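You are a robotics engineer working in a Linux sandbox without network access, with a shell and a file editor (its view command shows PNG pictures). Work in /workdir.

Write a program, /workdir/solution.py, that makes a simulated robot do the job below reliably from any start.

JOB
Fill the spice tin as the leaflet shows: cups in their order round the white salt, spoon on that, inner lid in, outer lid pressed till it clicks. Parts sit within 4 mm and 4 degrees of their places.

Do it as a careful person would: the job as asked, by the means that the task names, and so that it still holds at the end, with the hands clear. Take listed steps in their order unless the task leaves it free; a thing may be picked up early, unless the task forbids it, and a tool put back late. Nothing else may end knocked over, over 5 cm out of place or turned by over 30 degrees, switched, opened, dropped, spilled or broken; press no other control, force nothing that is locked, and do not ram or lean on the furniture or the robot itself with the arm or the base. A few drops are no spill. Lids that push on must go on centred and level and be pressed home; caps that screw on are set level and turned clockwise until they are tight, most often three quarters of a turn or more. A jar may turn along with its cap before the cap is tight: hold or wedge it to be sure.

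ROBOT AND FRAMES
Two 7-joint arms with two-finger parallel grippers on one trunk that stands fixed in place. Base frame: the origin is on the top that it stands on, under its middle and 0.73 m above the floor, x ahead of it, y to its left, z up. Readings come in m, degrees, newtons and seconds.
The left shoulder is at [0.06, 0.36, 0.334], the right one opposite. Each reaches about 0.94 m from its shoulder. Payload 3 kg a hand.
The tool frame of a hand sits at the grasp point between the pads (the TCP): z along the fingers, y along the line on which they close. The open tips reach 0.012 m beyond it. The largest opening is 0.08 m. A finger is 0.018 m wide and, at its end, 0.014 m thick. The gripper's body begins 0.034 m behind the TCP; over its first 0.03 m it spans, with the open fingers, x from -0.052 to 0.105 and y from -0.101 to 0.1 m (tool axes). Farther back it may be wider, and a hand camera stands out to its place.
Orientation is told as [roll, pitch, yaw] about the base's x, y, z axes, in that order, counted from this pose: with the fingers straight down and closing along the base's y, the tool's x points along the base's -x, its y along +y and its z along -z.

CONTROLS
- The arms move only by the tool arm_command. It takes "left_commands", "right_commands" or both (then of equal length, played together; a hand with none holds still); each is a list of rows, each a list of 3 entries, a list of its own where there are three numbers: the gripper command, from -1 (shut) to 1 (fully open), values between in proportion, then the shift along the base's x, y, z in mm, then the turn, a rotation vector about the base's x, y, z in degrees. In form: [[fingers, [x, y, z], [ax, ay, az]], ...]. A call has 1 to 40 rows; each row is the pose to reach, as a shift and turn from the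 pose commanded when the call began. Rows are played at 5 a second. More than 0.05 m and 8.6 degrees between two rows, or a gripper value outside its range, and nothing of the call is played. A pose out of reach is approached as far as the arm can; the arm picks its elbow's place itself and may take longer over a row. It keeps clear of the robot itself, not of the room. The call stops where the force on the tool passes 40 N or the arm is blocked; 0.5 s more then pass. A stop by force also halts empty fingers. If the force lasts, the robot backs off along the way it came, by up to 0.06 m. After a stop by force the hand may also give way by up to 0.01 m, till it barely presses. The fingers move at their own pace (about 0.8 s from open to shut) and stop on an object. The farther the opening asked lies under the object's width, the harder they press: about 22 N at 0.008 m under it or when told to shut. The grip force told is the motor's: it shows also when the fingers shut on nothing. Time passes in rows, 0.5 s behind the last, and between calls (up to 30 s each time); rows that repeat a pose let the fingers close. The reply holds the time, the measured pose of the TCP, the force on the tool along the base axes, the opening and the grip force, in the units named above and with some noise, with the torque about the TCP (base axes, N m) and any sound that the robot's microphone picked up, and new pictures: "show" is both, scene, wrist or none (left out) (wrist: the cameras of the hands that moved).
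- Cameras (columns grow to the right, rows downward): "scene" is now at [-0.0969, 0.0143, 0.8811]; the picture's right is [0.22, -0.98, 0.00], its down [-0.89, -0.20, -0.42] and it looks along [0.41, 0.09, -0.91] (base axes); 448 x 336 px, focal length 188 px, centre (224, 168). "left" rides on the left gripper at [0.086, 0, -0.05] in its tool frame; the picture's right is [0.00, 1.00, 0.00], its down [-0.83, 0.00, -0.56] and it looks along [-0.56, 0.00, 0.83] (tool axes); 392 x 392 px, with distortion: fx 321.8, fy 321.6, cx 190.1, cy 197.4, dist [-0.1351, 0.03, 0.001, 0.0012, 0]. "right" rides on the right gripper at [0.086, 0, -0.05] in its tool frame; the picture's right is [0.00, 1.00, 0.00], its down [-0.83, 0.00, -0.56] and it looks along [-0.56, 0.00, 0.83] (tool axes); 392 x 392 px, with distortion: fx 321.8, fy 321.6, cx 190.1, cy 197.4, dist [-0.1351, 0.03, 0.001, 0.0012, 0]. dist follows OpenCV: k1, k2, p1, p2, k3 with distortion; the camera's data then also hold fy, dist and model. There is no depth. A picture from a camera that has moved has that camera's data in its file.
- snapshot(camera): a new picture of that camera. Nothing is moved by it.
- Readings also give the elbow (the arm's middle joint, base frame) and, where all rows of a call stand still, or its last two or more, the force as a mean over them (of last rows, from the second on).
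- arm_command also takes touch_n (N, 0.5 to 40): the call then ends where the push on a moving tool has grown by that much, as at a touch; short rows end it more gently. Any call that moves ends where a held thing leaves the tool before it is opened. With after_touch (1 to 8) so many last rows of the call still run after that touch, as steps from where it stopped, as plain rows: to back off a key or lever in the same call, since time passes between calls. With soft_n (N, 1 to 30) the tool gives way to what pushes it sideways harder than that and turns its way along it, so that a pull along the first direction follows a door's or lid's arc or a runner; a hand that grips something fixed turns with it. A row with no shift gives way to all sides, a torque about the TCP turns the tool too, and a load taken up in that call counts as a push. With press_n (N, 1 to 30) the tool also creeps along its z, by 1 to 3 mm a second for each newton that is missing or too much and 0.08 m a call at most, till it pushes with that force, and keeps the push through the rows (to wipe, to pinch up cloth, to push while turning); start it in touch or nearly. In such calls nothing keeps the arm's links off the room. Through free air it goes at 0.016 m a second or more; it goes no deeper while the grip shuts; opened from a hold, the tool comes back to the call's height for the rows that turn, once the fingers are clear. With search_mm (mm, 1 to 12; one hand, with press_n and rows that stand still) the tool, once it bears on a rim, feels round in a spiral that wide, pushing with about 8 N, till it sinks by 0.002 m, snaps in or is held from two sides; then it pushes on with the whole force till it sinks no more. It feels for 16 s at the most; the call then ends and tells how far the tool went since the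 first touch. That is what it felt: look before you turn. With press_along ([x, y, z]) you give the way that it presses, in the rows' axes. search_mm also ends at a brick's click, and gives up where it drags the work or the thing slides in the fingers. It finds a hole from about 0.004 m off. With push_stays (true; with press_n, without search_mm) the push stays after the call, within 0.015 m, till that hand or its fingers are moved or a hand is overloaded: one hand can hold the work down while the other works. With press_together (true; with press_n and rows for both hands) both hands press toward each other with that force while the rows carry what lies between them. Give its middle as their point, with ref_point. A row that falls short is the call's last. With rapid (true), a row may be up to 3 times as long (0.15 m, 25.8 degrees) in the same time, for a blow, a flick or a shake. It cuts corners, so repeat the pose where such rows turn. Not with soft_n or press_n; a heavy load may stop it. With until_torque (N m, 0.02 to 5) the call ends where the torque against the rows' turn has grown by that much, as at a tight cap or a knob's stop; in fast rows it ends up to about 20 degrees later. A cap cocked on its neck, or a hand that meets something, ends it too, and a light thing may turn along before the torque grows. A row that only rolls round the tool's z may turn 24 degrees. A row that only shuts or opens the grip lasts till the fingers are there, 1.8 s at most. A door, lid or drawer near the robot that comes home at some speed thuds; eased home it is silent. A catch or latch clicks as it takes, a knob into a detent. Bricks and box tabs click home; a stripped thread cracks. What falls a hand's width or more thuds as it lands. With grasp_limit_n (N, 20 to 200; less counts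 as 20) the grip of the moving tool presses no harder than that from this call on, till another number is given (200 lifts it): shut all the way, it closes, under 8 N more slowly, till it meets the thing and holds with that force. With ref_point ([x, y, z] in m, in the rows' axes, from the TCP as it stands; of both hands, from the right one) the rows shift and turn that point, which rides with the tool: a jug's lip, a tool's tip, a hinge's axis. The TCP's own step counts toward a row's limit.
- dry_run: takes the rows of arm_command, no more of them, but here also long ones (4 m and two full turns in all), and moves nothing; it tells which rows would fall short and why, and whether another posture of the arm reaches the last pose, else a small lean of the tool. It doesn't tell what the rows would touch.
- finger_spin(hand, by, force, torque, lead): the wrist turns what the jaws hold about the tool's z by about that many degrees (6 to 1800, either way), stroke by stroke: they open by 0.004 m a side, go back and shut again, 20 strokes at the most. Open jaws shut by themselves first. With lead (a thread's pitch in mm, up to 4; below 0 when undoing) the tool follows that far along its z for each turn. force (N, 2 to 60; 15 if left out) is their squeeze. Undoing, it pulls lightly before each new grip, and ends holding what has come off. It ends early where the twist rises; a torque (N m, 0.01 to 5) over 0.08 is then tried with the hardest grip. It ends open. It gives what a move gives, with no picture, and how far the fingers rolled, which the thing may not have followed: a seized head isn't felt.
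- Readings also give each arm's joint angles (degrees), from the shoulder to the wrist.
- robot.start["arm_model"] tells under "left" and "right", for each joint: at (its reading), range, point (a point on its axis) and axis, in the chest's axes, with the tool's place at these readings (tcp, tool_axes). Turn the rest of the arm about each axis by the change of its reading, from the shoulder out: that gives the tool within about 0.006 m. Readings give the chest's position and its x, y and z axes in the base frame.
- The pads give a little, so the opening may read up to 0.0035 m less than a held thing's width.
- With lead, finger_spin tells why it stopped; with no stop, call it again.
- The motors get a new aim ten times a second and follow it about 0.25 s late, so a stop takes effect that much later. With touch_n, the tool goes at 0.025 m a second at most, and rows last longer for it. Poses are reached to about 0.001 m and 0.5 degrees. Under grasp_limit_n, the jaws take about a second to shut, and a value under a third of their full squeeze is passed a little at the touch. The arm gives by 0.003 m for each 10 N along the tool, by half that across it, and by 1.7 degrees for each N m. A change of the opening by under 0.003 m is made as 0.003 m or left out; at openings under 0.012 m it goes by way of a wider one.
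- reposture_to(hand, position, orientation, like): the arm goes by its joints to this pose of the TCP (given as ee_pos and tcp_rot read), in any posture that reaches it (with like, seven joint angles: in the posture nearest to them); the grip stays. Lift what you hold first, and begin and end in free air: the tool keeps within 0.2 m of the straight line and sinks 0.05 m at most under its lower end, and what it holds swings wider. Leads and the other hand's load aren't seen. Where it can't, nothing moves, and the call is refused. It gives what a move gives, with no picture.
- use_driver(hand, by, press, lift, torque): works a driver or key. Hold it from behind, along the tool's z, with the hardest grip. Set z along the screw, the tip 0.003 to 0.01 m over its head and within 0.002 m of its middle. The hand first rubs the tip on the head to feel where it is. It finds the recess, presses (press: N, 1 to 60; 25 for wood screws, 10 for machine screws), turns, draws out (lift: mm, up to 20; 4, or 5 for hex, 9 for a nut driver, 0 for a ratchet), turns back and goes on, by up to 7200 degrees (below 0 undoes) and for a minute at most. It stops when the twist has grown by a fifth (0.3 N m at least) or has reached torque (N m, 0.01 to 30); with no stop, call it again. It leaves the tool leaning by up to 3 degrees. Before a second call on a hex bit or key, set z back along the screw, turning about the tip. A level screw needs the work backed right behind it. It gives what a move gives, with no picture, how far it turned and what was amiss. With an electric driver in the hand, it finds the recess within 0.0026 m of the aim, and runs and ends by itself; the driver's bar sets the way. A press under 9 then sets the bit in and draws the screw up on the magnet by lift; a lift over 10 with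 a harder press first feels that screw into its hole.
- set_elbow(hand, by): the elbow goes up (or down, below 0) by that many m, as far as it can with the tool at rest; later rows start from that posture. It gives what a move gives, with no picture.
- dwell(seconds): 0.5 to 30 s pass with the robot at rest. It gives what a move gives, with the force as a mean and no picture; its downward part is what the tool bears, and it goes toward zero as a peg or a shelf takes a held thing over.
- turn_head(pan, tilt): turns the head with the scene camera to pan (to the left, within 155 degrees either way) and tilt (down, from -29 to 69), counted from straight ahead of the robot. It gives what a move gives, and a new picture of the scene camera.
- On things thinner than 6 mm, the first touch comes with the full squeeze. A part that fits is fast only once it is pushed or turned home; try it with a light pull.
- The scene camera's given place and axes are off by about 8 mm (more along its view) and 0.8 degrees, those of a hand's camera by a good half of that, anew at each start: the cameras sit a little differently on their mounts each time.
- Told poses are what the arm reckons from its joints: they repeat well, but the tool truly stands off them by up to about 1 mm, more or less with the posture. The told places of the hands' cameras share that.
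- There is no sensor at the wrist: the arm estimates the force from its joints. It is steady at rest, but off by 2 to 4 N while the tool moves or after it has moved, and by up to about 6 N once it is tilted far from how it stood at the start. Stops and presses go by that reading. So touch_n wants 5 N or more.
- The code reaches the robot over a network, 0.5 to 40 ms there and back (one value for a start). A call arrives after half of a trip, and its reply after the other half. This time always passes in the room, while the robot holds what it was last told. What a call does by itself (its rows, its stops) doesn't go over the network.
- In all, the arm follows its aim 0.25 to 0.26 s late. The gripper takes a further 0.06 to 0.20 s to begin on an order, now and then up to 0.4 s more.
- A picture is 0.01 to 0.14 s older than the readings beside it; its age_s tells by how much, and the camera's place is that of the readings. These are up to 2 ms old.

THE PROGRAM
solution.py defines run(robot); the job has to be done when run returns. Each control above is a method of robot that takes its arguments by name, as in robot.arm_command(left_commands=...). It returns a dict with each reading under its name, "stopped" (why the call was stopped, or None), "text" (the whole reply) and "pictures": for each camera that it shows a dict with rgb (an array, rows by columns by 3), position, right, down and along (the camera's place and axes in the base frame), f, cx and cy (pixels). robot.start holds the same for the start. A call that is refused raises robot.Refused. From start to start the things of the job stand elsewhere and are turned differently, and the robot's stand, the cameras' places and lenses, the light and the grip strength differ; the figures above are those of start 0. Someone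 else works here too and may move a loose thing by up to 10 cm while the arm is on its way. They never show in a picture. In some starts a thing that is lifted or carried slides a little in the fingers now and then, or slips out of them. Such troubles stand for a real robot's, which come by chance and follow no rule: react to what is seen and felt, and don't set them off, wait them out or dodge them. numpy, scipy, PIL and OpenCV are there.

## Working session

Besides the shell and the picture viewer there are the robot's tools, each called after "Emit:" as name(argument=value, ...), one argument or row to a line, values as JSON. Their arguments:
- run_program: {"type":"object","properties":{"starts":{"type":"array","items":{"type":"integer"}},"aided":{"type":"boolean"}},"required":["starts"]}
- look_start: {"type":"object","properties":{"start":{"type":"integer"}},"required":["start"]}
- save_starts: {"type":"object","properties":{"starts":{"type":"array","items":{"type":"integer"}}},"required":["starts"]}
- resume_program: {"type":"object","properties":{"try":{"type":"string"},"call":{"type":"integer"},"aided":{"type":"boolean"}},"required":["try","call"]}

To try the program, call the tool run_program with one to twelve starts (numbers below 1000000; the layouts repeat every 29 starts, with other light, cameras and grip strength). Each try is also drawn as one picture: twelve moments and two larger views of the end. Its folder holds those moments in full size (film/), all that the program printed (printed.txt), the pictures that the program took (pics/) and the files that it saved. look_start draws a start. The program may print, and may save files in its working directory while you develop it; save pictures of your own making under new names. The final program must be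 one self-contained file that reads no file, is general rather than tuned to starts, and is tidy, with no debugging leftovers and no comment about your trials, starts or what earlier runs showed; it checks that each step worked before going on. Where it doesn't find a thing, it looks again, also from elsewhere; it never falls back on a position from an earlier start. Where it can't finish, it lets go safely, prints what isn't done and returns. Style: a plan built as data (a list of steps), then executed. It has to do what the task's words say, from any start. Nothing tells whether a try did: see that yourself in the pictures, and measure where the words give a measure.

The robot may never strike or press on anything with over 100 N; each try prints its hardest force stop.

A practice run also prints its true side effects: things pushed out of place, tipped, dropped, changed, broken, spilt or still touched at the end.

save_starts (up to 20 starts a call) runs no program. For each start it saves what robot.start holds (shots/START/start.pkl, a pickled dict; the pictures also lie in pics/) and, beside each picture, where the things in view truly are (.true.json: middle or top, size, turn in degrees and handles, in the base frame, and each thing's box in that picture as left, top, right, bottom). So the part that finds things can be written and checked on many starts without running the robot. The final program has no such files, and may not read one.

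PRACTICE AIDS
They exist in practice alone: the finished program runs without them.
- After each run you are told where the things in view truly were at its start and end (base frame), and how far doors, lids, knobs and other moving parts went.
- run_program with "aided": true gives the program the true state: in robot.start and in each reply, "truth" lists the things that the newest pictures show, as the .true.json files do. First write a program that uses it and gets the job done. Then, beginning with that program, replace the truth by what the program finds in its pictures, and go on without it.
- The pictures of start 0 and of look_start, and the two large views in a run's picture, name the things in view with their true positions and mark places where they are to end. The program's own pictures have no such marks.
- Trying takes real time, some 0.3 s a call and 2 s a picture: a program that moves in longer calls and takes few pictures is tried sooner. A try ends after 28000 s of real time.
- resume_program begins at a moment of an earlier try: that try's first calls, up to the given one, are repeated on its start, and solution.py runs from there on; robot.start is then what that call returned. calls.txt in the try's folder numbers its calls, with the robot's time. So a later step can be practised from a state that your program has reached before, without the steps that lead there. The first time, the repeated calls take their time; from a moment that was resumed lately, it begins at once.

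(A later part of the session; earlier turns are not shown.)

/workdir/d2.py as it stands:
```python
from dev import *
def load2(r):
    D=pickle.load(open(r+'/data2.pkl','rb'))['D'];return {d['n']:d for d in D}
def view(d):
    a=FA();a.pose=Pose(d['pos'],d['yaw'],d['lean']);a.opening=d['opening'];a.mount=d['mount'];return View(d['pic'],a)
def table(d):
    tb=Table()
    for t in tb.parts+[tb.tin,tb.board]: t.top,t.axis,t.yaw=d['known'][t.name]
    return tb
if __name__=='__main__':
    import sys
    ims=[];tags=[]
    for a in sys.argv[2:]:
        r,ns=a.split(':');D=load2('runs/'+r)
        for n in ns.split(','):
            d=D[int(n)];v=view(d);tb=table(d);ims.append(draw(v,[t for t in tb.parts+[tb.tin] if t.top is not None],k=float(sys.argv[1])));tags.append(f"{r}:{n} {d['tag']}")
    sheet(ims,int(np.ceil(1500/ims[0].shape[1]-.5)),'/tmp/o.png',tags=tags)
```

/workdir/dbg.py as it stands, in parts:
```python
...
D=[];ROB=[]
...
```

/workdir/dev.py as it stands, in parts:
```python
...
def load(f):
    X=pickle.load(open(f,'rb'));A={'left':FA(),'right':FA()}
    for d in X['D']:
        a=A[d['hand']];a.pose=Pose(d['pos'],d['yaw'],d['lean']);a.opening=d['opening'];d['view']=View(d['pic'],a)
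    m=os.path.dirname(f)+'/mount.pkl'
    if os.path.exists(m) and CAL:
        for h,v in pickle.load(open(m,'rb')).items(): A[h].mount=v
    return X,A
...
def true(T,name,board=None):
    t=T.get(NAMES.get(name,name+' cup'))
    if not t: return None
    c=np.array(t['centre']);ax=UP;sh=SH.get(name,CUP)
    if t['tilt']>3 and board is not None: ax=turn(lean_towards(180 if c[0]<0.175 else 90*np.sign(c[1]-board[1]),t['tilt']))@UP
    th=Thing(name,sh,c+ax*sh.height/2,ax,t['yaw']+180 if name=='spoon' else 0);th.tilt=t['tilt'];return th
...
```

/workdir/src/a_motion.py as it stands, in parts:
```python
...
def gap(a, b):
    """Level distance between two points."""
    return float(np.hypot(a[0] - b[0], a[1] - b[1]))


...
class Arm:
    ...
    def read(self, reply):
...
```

```bash
cd /workdir; ls shots/16 shots/16/pics; python3 -c "
import json;d=json.load(open('shots/16/pics/000_scene.true.json'));print(json.dumps(d)[:700])"; cat > v33.py <<'EOF'
from d2 import *
import glob,json,sys,re
def truth(s):
    T={}
    for f in glob.glob(f'shots/{s%29}/pics/*.true.json'):
        d=json.load(open(f));d=d['things'] if isinstance(d,dict) and 'things' in d else d
        for t in d: T[t['name']]=t
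    return T
cases=[]
for r in sorted(glob.glob('runs/04[1-8]*')+glob.glob('runs/05[1679]*')):
    try: D=load2(r)
    except Exception: continue
    s=int(r.split('start')[1]);T=truth(s)
    log=open(r+'/log.txt').read()
    for n,name,rest in re.findall(r'^(\d+)   sight ([a-z ]+?) (None|\[.*)',log,re.M):
        d=D.get(int(n))
        t=T.get(name+' cup')
        if d is None or t is None or d['tag']!='confirm/take' or d['known'][name][0] is None: continue
        m=np.array(t['middle'])
        if m[2]>0.0295 or gap(d['known'][name][0],m)>0.025: continue
        cases.append((r,int(n),name,m,d,rest))
pickle.dump(cases,open('/tmp/cases.pkl','wb'));print(len(cases))
EOF
python3 v33.py
```

```text
shots/16:
pics
start.pkl

shots/16/pics:
000_left.json
000_left.png
000_left.true.json
000_right.json
000_right.png
000_right.true.json
000_scene.json
000_scene.png
000_scene.true.json
{"time_s": 0.0, "things": [{"name": "spice tin", "centre": [0.333, -0.14, 0.047], "size": [0.175, 0.175, 0.07], "yaw": -91.0, "tilt": 0, "foot_top_z": [0.012, 0.082], "box": [199, 134, 239, 175]}, {"name": "salt cup", "centre": [0.221, 0.107, 0.031], "size": [0.054, 0.054, 0.038], "yaw": -105.0, "tilt": 0, "foot_top_z": [0.012, 0.05], "box": [165, 187, 179, 202]}, {"name": "turmeric cup", "centre": [0.139, -0.025, 0.028], "size": [0.054, 0.054, 0.038], "yaw": 49.0, "tilt": 25, "foot_top_z": [-0.006, 0.061], "box": [201, 196, 214, 210]}, {"name": "nigella cup", "centre": [0.353, 0.208, 0.031], "size": [0.054, 0.054, 0.038], "yaw": -104.0, "tilt": 0, "foot_top_z": [0.012, 0.05], "box": [136, 1Traceback (most recent call last):
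  File "/workdir/v33.py", line 19, in <module>
    m=np.array(t['middle'])
               ~^^^^^^^^^^
KeyError: 'middle'
```

```bash
cd /workdir; ls; cat mk.sh; wc -l src/*.py; diff -rq src src_v6
```

```text
aided.py
chk.py
clean.py
d2.py
dbg.py
dev.py
dv.py
e5.py
e6.py
ed.py
exp1.py
exp2.py
exp3.py
exp4.py
exp5.py
h1.py
h2.py
h3.py
h4.py
h5.py
h6.py
h7.py
head.py
kin.py
lg.sh
lib0.py
mk.sh
mont.py
off.py
p1.py
p2.py
p3.py
p4.py
p5.py
p6.py
p7.py
p8.py
pics
rep.py
runs
shots
solution.py
sp.sh
spy.py
src
src_v1
src_v2
src_v3
src_v4
src_v5
src_v6
start0
strip.py
t1.py
t2.py
t3.py
t4.py
t5.py
t6.py
t7.py
tab.py
tab2.py
v1.py
v10.py
v11.py
v12.py
v13.py
v14.py
v15.py
v16.py
v17.py
v18.py
v19.py
v2.py
v20.py
v21.py
v3.py
v30.py
v31.py
v32.py
v33.py
v4.py
v5.py
v6.py
v7.py
v8.py
v9.py
w1.py
x1.py
#!/bin/bash
cat src/0_head.py src/a_motion.py src/c_plan.py src/b_vision.py src/d_table.py src/e_job.py > solution.py
cp solution.py clean.py
if [ "$1" != "" ]; then cat spy.py $1 >> solution.py; fi
python3 -m pyflakes solution.py 2>/dev/null; python3 -c "import ast;ast.parse(open('solution.py').read())"
   63 src/0_head.py
  272 src/a_motion.py
  195 src/b_vision.py
  137 src/c_plan.py
  202 src/d_table.py
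  437 src/e_job.py
 1306 total
Files src/0_head.py and src_v6/0_head.py differ
Files src/a_motion.py and src_v6/a_motion.py differ
Files src/b_vision.py and src_v6/b_vision.py differ
Files src/c_plan.py and src_v6/c_plan.py differ
Files src/d_table.py and src_v6/d_table.py differ
Files src/e_job.py and src_v6/e_job.py differ
```

```bash
cd /workdir; cat src/0_head.py src/a_motion.py src/c_plan.py
```

```text
"""Fills the spice tin: seven cups, the spoon, the inner lid and the outer lid.

Lengths are in metres and angles in degrees, in the base frame. Things are found by their rims in the pictures of
the hand cameras. A part that can't be taken from straight above is first set down where it can.
"""
from collections import Counter, namedtuple
from contextlib import contextmanager, suppress
from copy import copy
from itertools import cycle, product

import cv2
import numpy as np
from scipy.ndimage import gaussian_filter1d, maximum_filter
from scipy.optimize import least_squares, linear_sum_assignment
from scipy.spatial.transform import Rotation

UP = np.array([0.0, 0.0, 1.0])

# The leaflet: the bearing of each cup from the salt, and where the spoon's bowl points.
CUP_BEARINGS = {"salt": None, "turmeric": 0, "nigella": -60, "chilli": -120,
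                "fennel": 180, "rock salt": 120, "cumin": 60}
CUP_CIRCLE = 0.0565
SPOON_BEARING = 90
SPOON_LEAD = 0.2  # The spoon overshoots by this share of its way from the fingers, so that both have room in the cup.

# How far a part may sit from its place, and the share of that which passes after no, one, two or more corrections.
TOLERANCE, TURN_TOLERANCE = 0.004, 4
TOLERANCE_SHARES = (0.75, 0.8, 0.88, 0.95)

# How the spices look beside the teal board: the shares of red and of green, and the brightness.
TEAL = np.array([65, 100, 98], np.float32)
SPICE_COLOURS = {"salt": (0.345, 0.34, 1.65), "turmeric": (0.575, 0.39, 0.95), "nigella": (0.35, 0.33, 0.27),
                 "chilli": (0.68, 0.195, 0.72), "fennel": (0.375, 0.435, 0.9), "rock salt": (0.42, 0.30, 1.55),
                 "cumin": (0.50, 0.33, 0.6)}

BOARD_TOP = 0.012
BOARD_HALF = np.array([0.19, 0.39])
LEAFLET_SLOPE, LEAFLET_HALF_WIDTH = 1.39, 0.24
SIDE_WALL = 0.6  # How far the shelf's side stands to the right of the board's middle, at the least.
SHOULDER_ROOM = 0.33
PEDESTAL_ROOM = 0.105  # Flat things can lie under the bulge of an arm's pedestal, up to this far from its axis.
TRAVEL_HEIGHT = 0.17
HOVER = 0.085
SPARE_TRIES = 8

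# Where the left hand looks over the table (its spot, with y counted from the board's middle, its yaw and its lean),
# and how that tour is shifted for further looks.
TOUR = [((0.40, 0.40, 0.29), 0, 40), ((0.40, 0.27, 0.29), 0, 40), ((0.40, 0.14, 0.29), 0, 40),
        ((0.40, 0.01, 0.29), 0, 40), ((0.41, -0.05, 0.29), -70, 0), ((0.29, -0.07, 0.29), -95, 0)]
TOUR_SHIFTS = [(0.0, 0.0, 0.0), (0.03, -0.05, 0.04), (-0.02, 0.05, 0.03)]
# How a hand looks at the tin's rim to calibrate its camera: swing, distance, lean and shift aside.
TIN_VIEWS = [(-70, 0.10, 0, 0.0), (-35, 0.17, 10, 0.02), (0, 0.07, 25, 0.0), (0, 0.17, 10, -0.03),
             (35, 0.13, 20, -0.03), (70, 0.12, 0, 0.02)]


class Trouble(Exception):
    """Something did not go as it should."""


class Rethink(Trouble):
    """A part is seen well, but not as the move was planned for."""


# ---------------------------------------------------------------- poses and arms

def turn(vector):
    """Rotation matrix of a rotation vector."""
    return Rotation.from_rotvec(vector, degrees=True).as_matrix()


def heading(degrees):
    return np.array([np.cos(np.radians(degrees)), np.sin(np.radians(degrees)), 0.0])


def bearing(vector):
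    return np.degrees(np.arctan2(vector[1], vector[0]))


def wrap(angle, about=0.0):
    return about + (angle - about + 180) % 360 - 180


def gap(a, b):
    """Level distance between two points."""
    return float(np.hypot(a[0] - b[0], a[1] - b[1]))


def at_height(point, z):
    return np.array([point[0], point[1], z])


def tilt(axis):
    return float(np.degrees(np.arccos(np.clip(axis[2], -1, 1))))


def lean_towards(direction, degrees):
    """Level rotation vector that tips the vertical towards a bearing."""
    return degrees * heading(direction + 90)


def lean_of(axis):
    """Level rotation vector that takes the vertical to an axis."""
    return lean_towards(bearing(axis), tilt(axis))


def spokes(count):
    angles = np.linspace(0, 2 * np.pi, count, endpoint=False)
    return np.stack([np.cos(angles), np.sin(angles), 0 * angles], -1)


def grid(centre, half_x, half_y, step):
    xs, ys = np.meshgrid(*(np.arange(-half, half + 1e-9, step) for half in (half_x, half_y)), indexing="ij")
    return centre + np.stack([xs, ys, 0 * xs], -1)


class Pose:
    """A tool pose: fingers down, turned by yaw about the vertical, then leaned."""

    def __init__(self, pos, yaw=0.0, lean=(0.0, 0.0, 0.0)):
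        self.pos, self.yaw, self.lean = np.array(pos, float), float(yaw), np.array(lean, float)
        self.rot = turn(self.lean) @ turn(self.yaw * UP)
        self.axes = self.rot * [-1, 1, -1]

    @staticmethod
    def of(pos, rot, near_yaw):
        lean = lean_of(rot[:, 2])
        return Pose(pos, wrap(bearing((turn(lean).T @ rot)[:, 0]), near_yaw), lean)

    def at(self, pos):
        return Pose(pos, self.yaw, self.lean)

    def shifted(self, shift):
        return self.at(self.pos + shift)

    def backed(self, distance):
        return self.shifted(-distance * self.axes[:, 2])

    def wrist(self):
        return self.pos - 0.21 * self.axes[:, 2]

    def lifted(self):
        return self.shifted(0.03 * UP).backed(0.03)

    def swung(self, degrees):
        return Pose(self.pos, self.yaw + degrees, turn(degrees * UP) @ self.lean)

    def blend(self, other, share):
        yaw = self.yaw + share * (other.yaw - self.yaw)
        first, last = self.swung(yaw - self.yaw), other.swung(yaw - other.yaw)
        return Pose(self.pos + share * (other.pos - self.pos), yaw, first.lean + share * (last.lean - first.lean))


class Arm:
    """One arm with its gripper and camera."""

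    def __init__(self, robot, name):
        self.robot, self.name = robot, name
        start = robot.start
        model = start["arm_model"][name]
        self.shoulder, self.sense = np.add(start["chest position"], model["point"][0]), model["axis"][0][2]
        self.mount = np.zeros(6)
        self.held = None
        self.snaps = 0
        self.read(start)
        self.aim, self.width = self.pose, self.opening

    def read(self, reply):
        pos = np.array(reply[self.name + "_ee_pos"])
        rot = Rotation.from_euler("xyz", reply[self.name + "_tcp_rot"], degrees=True).as_matrix()
        self.pose = Pose.of(pos, rot, self.outward(pos))
        self.opening, self.joints = reply[self.name + "_opening"], reply[self.name + "_joint angles"]
        self.push = reply[self.name + "_force"][2]
        self.snaps += any(line.startswith("heard") and ("snap" in line or "click" in line)
                          for line in reply.get("text", "").splitlines())

    def holds(self):
        return self.held is not None and self.held.grip.size[0] < self.opening < self.held.grip.size[1]

    def outward(self, point):
        return bearing(point - self.shoulder)

    def reach(self, point):
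        return gap(point, self.shoulder)

    def suits(self, pose):
        """A quick guess at whether the arm can take a pose."""
        other = self.shoulder * [1, -1, 1]
        return (max(0.285, self.reach(pose.pos) - 0.03) < self.reach(pose.wrist()) < 0.77
                and min(gap(pose.pos, other), gap(pose.wrist(), other)) > 0.213
                and abs(pose.yaw - self.outward(pose.pos)) < 100)

    def pushed_out(self, point, reach):
        return point + max(0, reach - self.reach(point)) * heading(self.outward(point))

    def gate(self, pose, height):
        """The way in to a pose: above the things and clear of the shoulder."""
        pos = self.pushed_out(pose.pos, SHOULDER_ROOM)
        return pose.at(at_height(pos, max(pos[2], height)))

    def route(self, start, goal, height=TRAVEL_HEIGHT):
        return [self.gate(start, height), self.gate(goal, height), goal]

    def path(self, stops, step, twist):
        """Poses through the stops, in short steps, bent round the arm's own shoulder."""
        poses = []
        for start, stop in zip([self.aim, *stops], stops):
            least = min(self.reach(start.pos), self.reach(stop.pos), SHOULDER_ROOM)
            line = np.array([self.pushed_out(point, least) for point in np.linspace(start.pos, stop.pos, 41)])
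            length = 40 * np.linalg.norm(np.diff(line, axis=0), axis=1).max()
            swing = abs(stop.yaw - start.yaw) + np.linalg.norm(stop.lean - start.swung(stop.yaw - start.yaw).lean)
            count = int(np.ceil(max(1, length / step, swing / twist)))
            blends = (start.blend(stop, k / count) for k in range(1, count + 1))
            poses += [pose.at(self.pushed_out(pose.pos, least)) for pose in blends]
        return poses

    def rows(self, poses):
        rows, last = [], np.zeros(3)
        fingers = float(np.clip(self.width / 0.04 - 1, -1, 1))
        for pose in poses:
            vector = Rotation.from_matrix(pose.rot @ self.aim.rot.T).as_rotvec(degrees=True)
            other = vector * (1 - 360 / max(np.linalg.norm(vector), 1e-6))
            last = min(vector, other, key=lambda v: np.linalg.norm(v - last))
            rows.append([fingers, (1000 * (pose.pos - self.aim.pos)).tolist(), last.tolist()])
        return {self.name + "_commands": rows}

    def can_follow(self, stops):
        return "every row is in reach" in self.robot.dry_run(**self.rows(self.path(stops, 0.15, 45)[:40]))["text"]

    def can_carry(self, pose, goal, spare):
        """Whether the arm can take a thing at a pose, also if it lay by so much nearer, and set it down at a goal."""
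        nearer = pose.shifted(-spare * heading(self.outward(pose.pos)))
        return self.can_follow([*self.route(self.aim, pose.backed(HOVER)), nearer, nearer.lifted(),
                                *self.route(pose.lifted(), goal.shifted(0.05 * UP)), goal, goal.backed(HOVER)])

    def play(self, poses, **options):
        """Plays the poses; returns why the arm stopped early, or None."""
        for first in range(0, len(poses), 40):
            part = poses[first:first + 40]
            reply = self.robot.arm_command(**self.rows(part), **options)
            self.read(reply)
            self.aim = part[-1]
            if reply["stopped"] or np.linalg.norm(self.aim.pos - self.pose.pos) > 0.002:
                self.aim = self.pose
            if reply["stopped"]:
                return reply["stopped"]
        return None

    def move(self, *stops):
        """Moves through free air."""
        why = self.play(self.path(stops, 0.022 if self.held else 0.03, 6))
        if not why and self.aim is self.pose and np.linalg.norm(stops[-1].pos - self.pose.pos) < 0.02:
            why = self.play(self.path(stops[-1:], 0.01, 3))
        if why or np.linalg.norm(stops[-1].pos - self.pose.pos) > 0.003:
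            raise Trouble(f"the {self.name} arm did not get through: {why or 'the pose is out of reach'}")

    def rise(self, *stops):
        """Moves up through the stops, leaned further out or in if a joint would else come to its end."""
        leans = [lean_towards(self.outward(self.aim.pos), angle) for angle in (0, 6, -6, 12, -12, 20, -20, 30, -30)]
        ways = ([Pose(stop.pos, stop.yaw, stop.lean + lean) for stop in stops] for lean in leans)
        self.move(*next(filter(self.can_follow, ways), stops))

    def untwist(self):
        """Brings the empty arm into its plainest posture, high over where it stands."""
        if self.aim.pos[2] < TRAVEL_HEIGHT:
            self.rise(self.aim.shifted(0.012 * UP), self.gate(self.aim, TRAVEL_HEIGHT + 0.012))
        yaw = self.outward(self.aim.pos)
        position = self.gate(self.aim, 0.2).pos.tolist()
        like = [self.sense * yaw, self.joints[1], 0, self.joints[3], 0, abs(self.joints[5]), 0]
        with suppress(self.robot.Refused):
            self.read(self.robot.reposture_to(hand=self.name, position=position, orientation=[0, 0, yaw], like=like))
            self.aim = self.pose

    def travel(self, goal):
        if abs(self.joints[4]) > 100:
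            self.untwist()
        self.move(*self.route(self.aim, goal))

    def stand_over(self, point):
        """Goes high over a point and untwists the shoulder, which winds up as the arm goes to and fro."""
        yaw = self.outward(point)
        pose = self.gate(Pose(self.shoulder * [1, 1, 0] + min(self.reach(point), 0.6) * heading(yaw), yaw), 0.2)
        if np.linalg.norm(pose.pos - self.aim.pos) > 0.02:
            self.travel(pose)
        if abs(self.joints[2]) > 15:
            self.untwist()

    def feel(self, goal, step=0.002):
        """Moves slowly towards a pose; tells whether it touched something on the way."""
        return self.play(self.path([goal], step, 2), touch_n=6) is not None

    def approach(self, goal, step=0.002):
        """Feels its way to a pose and tells whether it got there. A touch counts only if it is felt twice."""
        for _ in range(2):
            self.feel(goal, step)
            if np.linalg.norm(self.pose.pos - goal.pos) < 0.003:
                return True
        return False

    def nudges(self, goal):
        """Yields a pose to go down to, then, each time after lifting the hand a little, poses close round it."""
        yield goal
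        for nudge in [*0.0012 * spokes(12)[::2], *0.0024 * spokes(12)[1::2]]:
            above, target = self.pose.pos[2] + 0.004, goal.shifted(nudge)
            self.move(self.aim.at(at_height(self.aim.pos, above)), target.at(at_height(target.pos, above)))
            yield target

    def press(self, force):
        """Pushes down, then takes the push back, so that the hand doesn't dip when it lets go."""
        self.play([self.aim] * 10, press_n=force, press_along=[0, 0, -1])
        for _ in range(4):
            if self.push > 6:
                self.play([self.aim.shifted(0.0002 * self.push * UP)] * 2)
                self.aim = self.pose

    def set_jaws(self, width):
        """Opens or shuts the jaws, and waits till they stand still."""
        self.width = width
        for rows in (4, 1, 1, 1):
            before = self.opening
            self.play([self.aim] * rows)
            if rows == 1 and abs(self.opening - before) < 0.0004:
                break

    def look(self):
        return View(self.robot.snapshot(camera=self.name)["pictures"][self.name], self)

    def tour(self, poses):
        """Yields the views from those of the poses that the empty hand can go to."""
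        self.width = 0.08
        for pose in poses:
            if self.can_follow(self.route(self.aim, pose)):
                self.travel(pose)
                yield self.look()


# ---------------------------------------------------------------- things and grips

def circle(radius, depth):
    return radius * spokes(96) - depth * UP


def polygon(corners):
    """Evenly spaced points round a closed chain of corners."""
    chain = np.array([*corners, corners[0]])
    way = np.cumsum([0, *np.linalg.norm(np.diff(chain, axis=0), axis=1)])
    return np.stack([np.interp(np.linspace(0, way[-1], 96, endpoint=False), way, column) for column in chain.T], -1)


# Outline: (radius, depth under the top) of each step of a thing. Stretch: how far that is drawn out to both ends.
# Rim: points round the edge that shows in pictures, with the metal or wood on their left.
# Seat: height of its top over the tin's foot.
Shape = namedtuple("Shape", "height outline rim seat stretch", defaults=[None, 0.0])
BOARD = Shape(BOARD_TOP, [(0.0, 0.0)], polygon(np.sign(spokes(8)[1::2]) * [*BOARD_HALF, 0]))
TIN, TIN_FLOOR = Shape(0.070, [(0.0875, 0.0)], circle(0.087, 0.001)), circle(0.0835, 0.066)
CUP = Shape(0.038, [(0.027, 0.0)], circle(0.0269, 0.0017), 0.042)
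MOUTH = CUP._replace(rim=circle(0.0248, 0.001)[::-1])  # Among other cups only the inner edge of a cup's rim is clear.
BOWL, BOWL_OFFSET = Shape(0.010, [(0.010, 0.0)], circle(0.01, 0.001)), 0.012
HANDLE = [(0.001, 0.004, -0.003), (-0.022, 0.004, -0.003), (-0.022, -0.004, -0.003), (0.001, -0.004, -0.003)]
SPOON = Shape(0.010, BOWL.outline, polygon([*(BOWL.rim[np.arange(-40, 41)] + [BOWL_OFFSET, 0, 0]), *HANDLE]),
              0.034, BOWL_OFFSET)
REST = Shape(0.008, [(0.007, 0.0)], None, None, 0.020)
INNER_LID = Shape(0.021, [(0.082, 0.018), (0.011, 0.0)], circle(0.082, 0.018), 0.063)
OUTER_LID = Shape(0.037, [(0.0915, 0.023), (0.016, 0.0)], circle(0.0909, 0.027), 0.098)

# The motions that a fit may give to a thing.
SLIDE, SPIN, ROCK, FLOAT = (np.eye(6)[rows] for rows in ([0, 1], [0, 1, 5], [0, 1, 3, 4], [0, 1, 2]))


class Thing:
    """A thing: the middle of its top (None while it is not found), its axis and its turn about that."""

    def __init__(self, name, shape, top=None, axis=UP, yaw=0.0):
        self.name, self.shape = name, shape
        self.top, self.axis, self.yaw = top, axis, yaw

    def adopt(self, other):
        self.top, self.axis, self.yaw = (other.top, other.axis, other.yaw) if other else (None, UP, 0.0)

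    def frame(self):
        return turn(lean_of(self.axis)) @ turn(self.yaw * UP)

    def rim(self):
        return self.top + self.shape.rim @ self.frame().T

    def leans(self):
        return tilt(self.axis) > 3

    def span(self):
        return self.shape.outline[0][0] + self.shape.stretch

    def foot(self):
        """Points round the thing's underside."""
        return self.top + (self.span() * spokes(24) - self.shape.height * UP) @ self.frame().T

    def distance(self, points):
        """How far each point stays from the thing."""
        local = (points - self.top) @ self.frame()
        radial = np.hypot(np.maximum(np.abs(local[:, 0]) - self.shape.stretch, 0), local[:, 1])
        return np.min([np.maximum(radial - radius, local[:, 2] + depth) for radius, depth in self.shape.outline], 0)

    def rise(self, axis):
        """The height of the top over the lowest point, with such an axis."""
        return self.shape.height * axis[2] + self.shape.outline[0][0] * np.hypot(*axis[:2])

    def stances(self, floor, tilts=(0,)):
        """The thing at the origin, resting on a floor and tipped to all sides by these tilts."""
        axes = [turn(lean_towards(side, angle)) @ UP for angle in tilts for side in range(0, 360, 45 if angle else 360)]
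        return [Thing(self.name, self.shape, (floor + self.rise(axis)) * UP, axis) for axis in axes]

    def shifted(self, shift):
        return Thing(self.name, self.shape, self.top + shift, self.axis, self.yaw)

    def moved(self, motion):
        """The thing shifted (mm), rocked on its floor about x and y, and turned about its axis."""
        axis = turn([motion[3], motion[4], 0]) @ self.axis
        top = self.top + 0.001 * motion[:3] + (self.rise(axis) - self.rise(self.axis)) * UP
        return Thing(self.name, self.shape, top, axis, self.yaw + motion[5])

    def freedom(self):
        return SPIN if self.shape.stretch else ROCK if tilt(self.axis) > 7.5 else SLIDE


# Approach, hold, release: openings to ask for. Size: the openings that tell of a good hold.
# Depth: of the fingertips under the part's top. Along: of the grip from the spoon's middle, towards its bowl.
# Yaw: of the tool from the spoon, or half a turn more. Leans: of the tool from the part's axis.
Grip = namedtuple("Grip", "approach hold release size depth along yaw leans")
INSIDE_CUP = Grip(0.0, 0.022, 0.0125, (0.017, 0.0210), 0.0114, 0.0, None, [0])
OVER_SPOON = INSIDE_CUP._replace(depth=0.006)
ROUND_CUP = Grip(0.072, 0.0, 0.068, (0.048, 0.058), 0.016, 0.0, None, [0, -22, -11, 11, 22, 31, 38, 44, 50, 56, 62])
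SPOON_HANDLE = Grip(0.025, 0.0, 0.0115, (0.004, 0.0095), 0.008, -0.0065, 0, [0])
SPOON_ENDS = Grip(0.06, 0.0, 0.056, (0.038, 0.047), 0.0085, 0.0, 90, [0, 10, 20, 27, 34, 41, 48])
INNER_KNOB = Grip(0.042, 0.0, 0.034, (0.017, 0.025), 0.0155, 0.0, None, [0, 10, 20, 28])
OUTER_KNOB = Grip(0.052, 0.0, 0.046, (0.025, 0.035), 0.0215, 0.0, None, [0, 10, 20, 28, 35, 42, 49])


def grasp_pose(thing, grip, yaw, lean):
    """The tool pose for a grip at about this yaw, leaned about the line on which the jaws close."""
    if grip.yaw is not None:
        yaw += wrap(2 * (thing.yaw + grip.yaw - yaw)) / 2
    tip = 0.012 * np.cos(np.radians(lean)) + 0.009 * abs(np.sin(np.radians(lean)))
    rot = turn(lean_of(thing.axis)) @ Pose(thing.top, yaw, lean_towards(yaw, lean)).rot
    return Pose.of(thing.top + (tip - grip.depth) * thing.axis + grip.along * heading(thing.yaw), rot, yaw)


def carried(pose, thing, place, swing=0.0):
    """The tool pose that stands a thing, now held at a pose, upright at a place."""
    change = turn(swing * UP) @ turn(-lean_of(thing.axis))
    return Pose.of(place + change @ (pose.pos - thing.top), change @ pose.rot, pose.yaw + swing)


def block(xs, ys, zs):
    sides = [np.linspace(low, high, int((high - low) / 0.016) + 2) for low, high in (xs, ys, zs)]
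    return np.stack(np.meshgrid(*sides), -1).reshape(-1, 3)


def finger_points(opening):
    """Points of both fingers, in the tool's axes."""
    half = opening / 2
    finger = np.vstack([block((-0.009, 0.009), (half, half + 0.0145), (-0.008, 0.012)),
                        block((-0.01, 0.01), (half, half + 0.02), (-0.02, -0.02)),
                        block((-0.011, 0.011), (half, half + 0.027), (-0.033, -0.033))])
    return np.vstack([finger, finger * [1, -1, 1]])


NO_POINTS = np.zeros((0, 3))
# The gripper's body, the box on its back, the camera and the wrist.
HAND_POINTS = np.vstack([block((-0.024, 0.024), (-0.103, 0.103), (-0.066, -0.034)),
                         block((-0.053, -0.03), (-0.02, 0.02), (-0.08, -0.044)),
                         block((0.04, 0.106), (-0.018, 0.018), (-0.044, -0.044)),
                         block((-0.065, 0.065), (-0.103, 0.103), (-0.105, -0.105)),
                         block((-0.055, -0.055), (-0.055, 0.055), (-0.26, -0.12))])
```

```bash
cd /workdir; cat src/b_vision.py src/d_table.py
```

```text
# ---------------------------------------------------------------- seeing

class View:
    """A picture, balanced on the board's colour, with the geometry of its camera."""

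    def __init__(self, picture, arm=None):
        self.arm = arm
        self.told_pos = np.array(picture["position"], float)
        self.told_axes = np.array([picture[key] for key in ("right", "down", "along")], float).T
        self.focal = np.array([picture["f"], picture.get("fy", picture["f"])])
        self.middle = np.array([picture["cx"], picture["cy"]])
        self.dist = np.array(picture.get("dist", np.zeros(5)), float)
        rgb = cv2.GaussianBlur(picture["rgb"].astype(np.float32), (0, 0), 0.6)
        red, green, blue = np.moveaxis(rgb, -1, 0)
        self.teal = (green > 1.22 * red + 2) & (blue > 1.08 * red) & (blue < 1.35 * green)
        self.paint(rgb * (TEAL / np.median(rgb[self.teal], axis=0)) if self.teal.mean() > 0.02 else rgb)
        self.clear = np.ones(rgb.shape[:2], np.uint8)
        if arm:
            self.hide_fingers(arm)

    def paint(self, rgb):
        slope = np.tensordot([1j, 1], np.gradient(np.log(rgb + 12), axis=(0, 1)), 1)
        doubled = (slope * slope).sum(-1)
        self.rgb = rgb
        self.slopes = np.dstack([doubled.real, doubled.imag, (np.abs(slope) ** 2).sum(-1)]).astype(np.float32)

    def hide_fingers(self, arm):
        for side in (-1, 1):
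            for inner, outer, low, high in ((-0.002, 0.018, 0.015, -0.014), (0.002, 0.034, -0.008, -0.036)):
                corners = [(x, side * (arm.opening / 2 + y), z)
                           for x in (-0.012, 0.012) for y in (inner, outer) for z in (low, high)]
                pixels = self.pixels(arm.pose.pos + corners @ arm.pose.axes.T)
                cv2.fillConvexPoly(self.clear, cv2.convexHull(np.clip(pixels, -500, 900).astype(np.int32)), 0)

    def into(self, tin):
        """The same view, of only what shows through the tin's opening."""
        view = copy(self)
        opening = tin.top + 0.98 * (tin.rim() - tin.top)
        view.clear = self.clear & cv2.fillConvexPoly(0 * self.clear, self.pixels(opening).round().astype(np.int32), 1)
        return view

    def wood(self):
        """The same view, with warm colours white and all others dark."""
        view, (red, _, blue) = copy(self), np.moveaxis(self.rgb, -1, 0)
        view.paint(np.dstack([300 * np.clip((red - blue) / (red + blue + 10), 0.1, 0.3)] * 3))
        return view

    def pixels(self, points):
        """Where points show, given how the camera sits on its mount."""
        mount = self.arm.mount if self.arm else np.zeros(6)
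        local = (points - self.told_pos - self.told_axes @ mount[:3]) @ (self.told_axes @ turn(mount[3:]))
        x, y = (np.clip(local[..., k] / np.maximum(local[..., 2], 1e-3), -1.6, 1.6) for k in (0, 1))
        k1, k2, p1, p2, k3 = self.dist
        r2 = x * x + y * y
        radial = 1 + r2 * (k1 + r2 * (k2 + r2 * k3))
        bent = (x * radial + 2 * p1 * x * y + p2 * (r2 + 2 * x * x),
                y * radial + 2 * p2 * x * y + p1 * (r2 + 2 * y * y))
        return np.stack(bent, -1) * self.focal + self.middle - 0.5

    def read(self, pixels, image):
        """An image's values at a two-dimensional array of pixels, and which of these are in sight."""
        pixels = pixels.astype(np.float32)
        return (cv2.remap(image.astype(np.float32), pixels, None, cv2.INTER_LINEAR),
                cv2.remap(self.clear, pixels, None, cv2.INTER_NEAREST) > 0)

    def edges(self, blur):
        """At each pixel, how clear an edge is near, as a vector at twice the angle of its normal."""
        slopes = cv2.GaussianBlur(self.slopes, (0, 0), blur)
        return slopes[..., :2] / (slopes[..., 2:] + 0.004)

    def grain(self, point):
        """The length that one pixel covers at a point."""
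        return np.linalg.norm(point - self.told_pos) / self.focal[0]


def match(views, rim, shifts, slack):
    """How well the edges in the views follow a rim at each of its shifts: 1 at best."""
    total, count = np.zeros((2, len(shifts)))
    for view in views:
        middles = rim.mean(0) + shifts
        near = np.flatnonzero((np.abs(view.pixels(middles) - view.middle) < 1.15 * view.middle).all(-1))
        if len(near):
            edges = view.edges(slack / view.grain(middles[near].mean(0)))
            for part in np.array_split(near, len(near) // 4000 + 1):
                pixels = view.pixels(shifts[part, None] + rim)
                edge, seen = view.read(pixels, edges)
                along = (np.roll(pixels, 1, 1) - np.roll(pixels, -1, 1)) @ [1, 1j]
                total[part] -= ((edge @ [1, 1j] * along.conj() / (along + 1e-9)).real * seen).sum(1)
                count[part] += seen.sum(1)
    return total / np.maximum(count, 0.7 * len(rim))


def search(views, guesses, shifts, slack=0.0012):
    """Tries guesses of a thing's pose, level ones by preference, at each shift of a grid.

    Returns the local bests as (score, thing), the best first.
    """
    scores = np.array([match(views, guess.rim()[::3], shifts.reshape(-1, 3), slack) - 0.15 * np.hypot(*guess.axis[:2])
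                       for guess in guesses]).reshape(-1, *shifts.shape[:2])
    best = scores.max(0)
    tops = np.argwhere((best == maximum_filter(best, 9)) & (best > 0.1))
    found = [(best[i, j], guesses[scores[:, i, j].argmax()].shifted(shifts[i, j])) for i, j in tops]
    return sorted(found, key=lambda entry: -entry[0])


def trace(view, thing, band):
    """Follows the outermost clear edge in a band round a thing's rim.

    Returns a function that tells by how many pixels that edge misses the rim of the thing in another pose.
    """
    pixels = view.pixels(thing.rim())
    along = np.roll(pixels, -1, 0) - np.roll(pixels, 1, 0)
    normals = along[:, ::-1] * [-1, 1] / (np.linalg.norm(along, axis=1, keepdims=True) + 1e-9)
    reach = int(4 * max(band / view.grain(thing.top), 1.5)) + 4
    offsets = np.arange(reach, -reach - 1, -1) / 4
    colours, seen = view.read(pixels[:, None] + offsets[:, None] * normals[:, None], view.rgb)
    slope = 4 * np.linalg.norm(gaussian_filter1d(colours, 1.5, axis=1, order=1, mode="nearest"), axis=-1)
    inner, least = slope[:, 1:-1], np.maximum(4, 0.3 * slope.max(1, keepdims=True))
    crest = (inner > slope[:, :-2]) & (inner >= slope[:, 2:]) & (inner > least)
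    kept = seen.all(1) & crest.any(1)
    edge = (pixels + offsets[1 + crest.argmax(1), None] * normals)[kept]
    return lambda other: ((edge - view.pixels(other.rim()[kept])) * normals[kept]).sum(1)


def fit(views, thing, freedom, bands=(0.003, 0.002, 0.0012, 0.001)):
    """Fits a thing's rim to the edges by the motions that it is free to make, and counts the rim points on them."""
    for band in bands:
        traces = [trace(view, thing, band) for view in views]

        def misses(v):
            moved = thing.moved(v[1:] @ freedom)
            return np.concatenate([miss(moved) - v[0] for miss in traces] + [3 * v[:1], 0.1 * v[1:]])

        best = least_squares(misses, np.zeros(1 + len(freedom)), loss="cauchy", f_scale=0.6)
        thing = thing.moved(best.x[1:] @ freedom)
    return thing, (np.abs(best.fun[:-len(best.x)]) < 0.9).sum() / len(thing.shape.rim)


def refine(views, guesses, possible=lambda thing: True):
    """The thing as it shows near the best of some guesses, or None."""
    shifts = grid(0, 0.012, 0.012, 0.001)
    found = [(score, near) for guess in guesses for score, near in search(views, [guess], shifts, 0.0008)[:1]
             if score > 0.35 and possible(near)]
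    if not found:
        return None
    near = max(found, key=lambda entry: entry[0])[1]
    thing, share = fit(views, near, near.freedom())
    return thing if share > 0.3 else None


def calibrate(arm, views, tin):
    """Solves for the camera's seat on its mount from views of the tin's rim. Returns the tin, or None."""
    traces = []
    for view in views:
        guesses = [tin.shifted(rise * UP) for rise in np.arange(-0.018, 0.019, 0.003)]
        for _, guess in search([view], guesses, grid(0, 0.024, 0.024, 0.002), 0.0015)[:1]:
            seen, share = fit([view], guess, FLOAT)
            if share > 0.45:
                traces.append(trace(view, seen, 0.0015))
    if len(traces) < 4:
        return None

    def misses(v):
        arm.mount = v[:6] * [0.001, 0.001, 0.001, 1, 1, 1]
        moved = tin.moved(v[6:8] @ SLIDE)
        return np.concatenate([miss(moved) - v[8] for miss in traces] + [v[:3] / 4, v[3:6] / 0.3, 3 * v[8:]])

    before = arm.mount
    best = least_squares(misses, least_squares(misses, np.zeros(9)).x, loss="cauchy", f_scale=0.8)
    if np.median(np.abs(misses(best.x))) < 1.2:
        return tin.moved(best.x[6:8] @ SLIDE)
    arm.mount = before
    return None


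def slide_of(view, spoon):
    """How far the held spoon, which lies along y, seems to have slid lengthwise in the fingers."""
    view = view.wood()
    view.clear = np.ones_like(view.clear)
    for _, seen in search([view], [spoon], grid(0, 0.002, 0.009, 0.0005), 0.0005)[:1]:
        return (seen.top - spoon.top) * [0, 1, 0]
    return np.zeros(3)


def spice_misses(views, cup, names):
    """How unlike each of these spices the inside of a cup looks."""
    points = cup.top + np.multiply.outer([0.5, 0.6, 0.7], cup.rim()[::4] - cup.top)
    samples = np.vstack([rgb[seen] for rgb, seen in (view.read(view.pixels(points), view.rgb) for view in views)])
    rgb = np.median(samples, axis=0) if len(samples) else TEAL
    tint, brightness = (rgb[:2] + 3) / (rgb.sum() + 9), max(rgb.sum() / TEAL.sum(), 0.25)
    colours = np.array([SPICE_COLOURS[name] for name in names])
    spread = 0.9 + 2 * np.linalg.norm(colours[:, :2] - 1 / 3, axis=1)  # Cameras differ most in strong colours.
    return np.hypot(np.linalg.norm(tint - colours[:, :2], axis=1) / spread, 0.05 * np.log(brightness / colours[:, 2]))


# ---------------------------------------------------------------- the table

class Table:
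    """Where the things are, as far as that is known."""

    def __init__(self):
        self.board, self.tin = Thing("board", BOARD), Thing("tin", TIN)
        self.cups = [Thing(name, CUP) for name in CUP_BEARINGS]
        self.salt = self.cups[0]
        self.spoon, self.rest = Thing("spoon", SPOON), Thing("spoon rest", REST)
        self.inner_lid, self.outer_lid = Thing("inner lid", INNER_LID), Thing("outer lid", OUTER_LID)
        self.parts = self.cups + [self.spoon, self.inner_lid, self.outer_lid]
        self.corrections = Counter()

    def place_of(self, part):
        place = self.tin.top + (part.shape.seat - TIN.height) * UP
        slot = CUP_BEARINGS.get(part.name)
        return place if slot is None else place + CUP_CIRCLE * heading(slot)

    def in_tin(self, part):
        return part.top is not None and self.tin.top is not None and gap(part.top, self.tin.top) < 0.075

    def in_place(self, part):
        if not self.in_tin(part):
            return False
        miss = part.top - self.place_of(part)
        turned = abs(wrap(part.yaw - SPOON_BEARING)) if part.shape is SPOON else 0
        share = TOLERANCE_SHARES[min(self.corrections[part], len(TOLERANCE_SHARES) - 1)]
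        off = max(np.hypot(*miss[:2]), abs(miss[2]))
        return off < share * TOLERANCE and turned < share * TURN_TOLERANCE and not part.leans()

    def spoon_on_salt(self):
        return (self.in_tin(self.spoon) and self.in_tin(self.salt)
                and gap(self.spoon.top, self.salt.top) < 0.012 and self.spoon.top[2] < self.salt.top[2])

    def blocked(self, part):
        """Whether another cup stands in a cup's place."""
        return part.shape is CUP and any(gap(cup.top, self.place_of(part)) < 0.053
                                         for cup in self.cups if cup is not part and self.in_tin(cup))

    def move_tin(self, seen):
        """Takes over a new sighting of the tin; what is in it goes along."""
        for part in filter(self.in_tin, self.parts):
            part.top = part.top + seen.top - self.tin.top
        self.tin.adopt(seen)

    def things(self, but=None):
        """The things that may be in the way of handling a part."""
        things = self.parts + [self.tin]
        if but is None or but.shape is not SPOON or but.top[2] < BOARD_TOP + SPOON.height + REST.height / 2:
            things.append(self.rest)
        return [thing for thing in things if thing.top is not None and (but is None or thing.name != but.name)]

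    def room(self, poses, tips, part=None):
        """The least distance to anything but the part from the hand, with these further points, at these poses."""
        points = np.vstack([pose.pos + np.vstack([HAND_POINTS, tips]) @ pose.axes.T for pose in poses])
        lowest = min((pose.pos + HAND_POINTS @ pose.axes.T)[:, 2].min() for pose in poses)
        x, y, z = (points - at_height(self.board.top, 0)).T
        leaflet = np.maximum((z - LEAFLET_SLOPE * (x - BOARD_HALF[0])) / np.hypot(1, LEAFLET_SLOPE),
                             np.abs(y) - LEAFLET_HALF_WIDTH)
        fixed = [leaflet.min(), SIDE_WALL + y.min(), 0.008 + lowest - BOARD_TOP]
        return min(fixed + [thing.distance(points).min() for thing in self.things(part)])

    def inset(self, points):
        """How far each point lies inside the board's edge."""
        return (BOARD_HALF - np.abs((points - self.board.top) @ self.board.frame())[..., :2]).min(-1)

    def floored(self, points):
        """Points brought to the height of what a small thing would stand on there."""
        in_tin = np.linalg.norm((points - self.tin.top)[..., :2], axis=-1) < 0.075
        floors = BOARD_TOP * (self.inset(points) > -0.009) + (CUP.seat - CUP.height) * in_tin
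        return points * [1, 1, 0] + floors[..., None] * UP

    def stances(self, part):
        """The ways in which a part may stand about where it is: on the board, on the table or over the edge."""
        borne = self.inset(part.top + part.span() * spokes(48)) > -0.005
        ways = part.stances(BOARD_TOP) + part.stances(0) * (not borne.all())
        if 0 < borne.mean() < 1:
            slope = np.degrees(np.arctan2(BOARD_TOP, part.span() * (1 + max(0, np.cos(np.pi * borne.mean())))))
            axis = turn(lean_towards(bearing(-spokes(48)[borne].mean(0)), slope)) @ UP
            ways.append(Thing(part.name, part.shape, part.rise(axis) * UP, axis))
        return [way.shifted(at_height(part.top, 0)) for way in ways]

    def can_stand(self, part):
        """Whether a part neither sinks into the board nor floats beside it."""
        inset, heights = self.inset(part.foot()), part.foot()[:, 2]
        sinks = ((inset > 0.005) & (heights < BOARD_TOP - 0.003)).any()
        return not sinks and (heights.min() < 0.002 or (inset > -0.005).mean() >= 0.5)

    def spots(self, step):
        """A grid over the board and the table round it, up to the leaflet."""
        return grid(at_height(self.board.top, 0) - [0.04, 0, 0], BOARD_HALF[0] + 0.05, BOARD_HALF[1] + 0.11, step)

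    # Finding the things in pictures

    def find_board(self, views):
        """Finds the board where a rectangle of its size covers the most teal; tells whether there is such a place."""
        points = grid(np.array([0.35, 0, BOARD_TOP]), 0.4, 0.75, 0.005)
        teal = np.zeros(points.shape[:2])
        for view in views:
            teal = np.maximum(teal, np.multiply(*view.read(view.pixels(points), view.teal)))
        size = tuple(int(side) + 1 for side in BOARD_HALF[::-1] / 0.0025)
        cover = cv2.blur(teal, size, borderType=cv2.BORDER_CONSTANT)
        if cover.max() < 0.3:
            return False
        guess = Thing("board", BOARD, points[cover > 0.997 * cover.max()].mean(0))
        self.board.adopt(fit(views, guess, SPIN, (0.015, 0.008, 0.004))[0])
        return True

    def find_tin(self, views):
        """The tin's rough place. Under its outer lid it shows as that."""
        guesses = self.tin.stances(BOARD_TOP) + self.outer_lid.stances(BOARD_TOP + OUTER_LID.seat - OUTER_LID.height)
        for score, seen in search(views, guesses, self.spots(0.003), 0.002)[:1]:
            if score > 0.5:
                return Thing("tin", TIN, at_height(seen.top, BOARD_TOP + TIN.height))
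        raise Trouble("the tin was not found")

    def find_lid(self, lid, views):
        """Looks for a lid that lies flat or over the board's edge, then for one that leans on something."""
        seat = BOARD_TOP + lid.shape.seat - lid.shape.height
        flat = lid.stances(BOARD_TOP) + lid.stances(0, (0, 6)) + lid.stances(seat)
        leaning = [guess for floor in (BOARD_TOP, BOARD_TOP + CUP.seat, self.tin.top[2])
                   for guess in lid.stances(floor, (0, 8, 16, 25, 35))]
        rival = self.outer_lid.top if lid is self.inner_lid else None
        for guesses in (flat, leaning):
            for score, guess in search(views, guesses, self.spots(0.003), 0.0015):
                mistaken = (gap(guess.top, self.tin.top) < 0.05 and guess.top[2] < self.place_of(lid)[2] - 0.003
                            or rival is not None and gap(guess.top, rival) < 0.03)
                seen = self.sight(views, guess) if score > 0.5 and not mistaken else None
                if seen:
                    return seen
        return None

    def find_cups(self, views, inside):
        """Finds the missing cups round the tin and in it, and tells them apart by their spices."""
        found = []
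        for pictures, spots, shape, least in ((views, self.spots(0.0025), CUP, 0.45),
                                              (inside, grid(self.tin.top, 0.065, 0.065, 0.002), MOUTH, 0.55)):
            bests = search(pictures, Thing("cup", shape).stances(0, (0, 22)), self.floored(spots))
            found += [(score, cup, pictures) for score, cup in bests
                      if score > least and (gap(cup.top, self.tin.top) < 0.1) == (pictures is inside)]
        missing = [cup for cup in self.cups if cup.top is None]
        known, seen, costs = [cup for cup in self.cups if cup not in missing], [], []
        for score, cup, pictures in sorted(found, key=lambda entry: -entry[0]):
            misses = spice_misses(pictures, cup, [other.name for other in missing])
            if misses.min() < 0.06 and all(gap(cup.top, other.top) > 0.045 for other in known + seen):
                seen.append(self.sight(pictures, cup) or cup)
                costs.append(misses + 0.15 * (1 - score))
        not_found = np.full((len(missing), len(missing)), 0.13)
        for cup, pick in zip(missing, linear_sum_assignment(np.vstack([*costs, not_found]).T)[1]):
            cup.adopt(seen[pick] if pick < len(seen) else None)

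    def find_spoon(self, views, inside):
        """Looks for round bowls, and among them for the one with a handle: first by its colour, then by any edges."""
        guesses = [Thing("spoon", SPOON, -BOWL_OFFSET * heading(yaw), UP, yaw) for yaw in range(0, 360, 8)]
        places = []
        for pictures, spots, floors in ((views, self.spots(0.002), (0, REST.height)),
                                        (inside, grid(self.tin.top, 0.08, 0.08, 0.001), (0.02, CUP.height))):
            ways = [way for floor in floors for way in Thing("bowl", BOWL).stances(floor)]
            bowls = [bowl.top for _, bowl in search(pictures, ways, self.floored(spots))[:60]]
            places += [(pictures, np.array([bowls]))] if bowls else []
        for tint in (View.wood, copy):
            found = [(score, guess, pictures) for pictures, bowls in places
                     for score, guess in search(list(map(tint, pictures)), guesses, bowls)[:1] if score > 0.55]
            if found:
                _, guess, pictures = max(found, key=lambda entry: entry[0])
                return self.sight(pictures, guess)
        return None

    def recognise(self, views, inside):
        """Looks for the parts that are missing. Inside: the views that look into the tin."""
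        for lid in (self.outer_lid, self.inner_lid):
            if lid.top is None:
                lid.adopt(self.find_lid(lid, views))
        if any(cup.top is None for cup in self.cups):
            self.find_cups(views, inside)
        if self.spoon.top is None:
            self.spoon.adopt(self.find_spoon(views, inside))
            if self.rest.top is None and self.spoon.top is not None and not self.in_tin(self.spoon):
                self.rest.adopt(self.spoon.shifted(-SPOON.height * UP))

    def sight(self, views, part):
        """The part as the views show it near where it should be, or None."""
        if self.in_tin(part) and part.top[2] < self.tin.top[2]:
            views = [view.into(self.tin) for view in views]
        if part.shape is SPOON:
            guesses = [part.moved(turned * SPIN[2]) for turned in range(-12, 13, 4)]
            return refine([view.wood() for view in views], guesses) or refine(views, guesses)
        if self.in_tin(part):
            return refine(views, [Thing(part.name, MOUTH, part.top, part.axis) if part.shape is CUP else part])
        if tilt(part.axis) > 7.5 and self.inset(part.top) > 0.01 or part.foot()[:, 2].min() > 0.02:
            return refine(views, self.stances(part) + [part])
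        return refine(views, self.stances(part), self.can_stand)

    def tin_stands(self, view):
        """Whether the tin and the cups in it show where they should."""
        shifts = grid(0, 0.012, 0.012, 0.001).reshape(-1, 3)
        rims = [self.tin.rim(), self.tin.top + TIN_FLOOR] + [cup.rim() for cup in self.cups if self.in_place(cup)]
        scores = sum(match([view], rim[::3], shifts, 0.0008) for rim in rims)
        return scores.max() > 0.42 and np.linalg.norm(shifts[scores.argmax()]) < 0.0055
```

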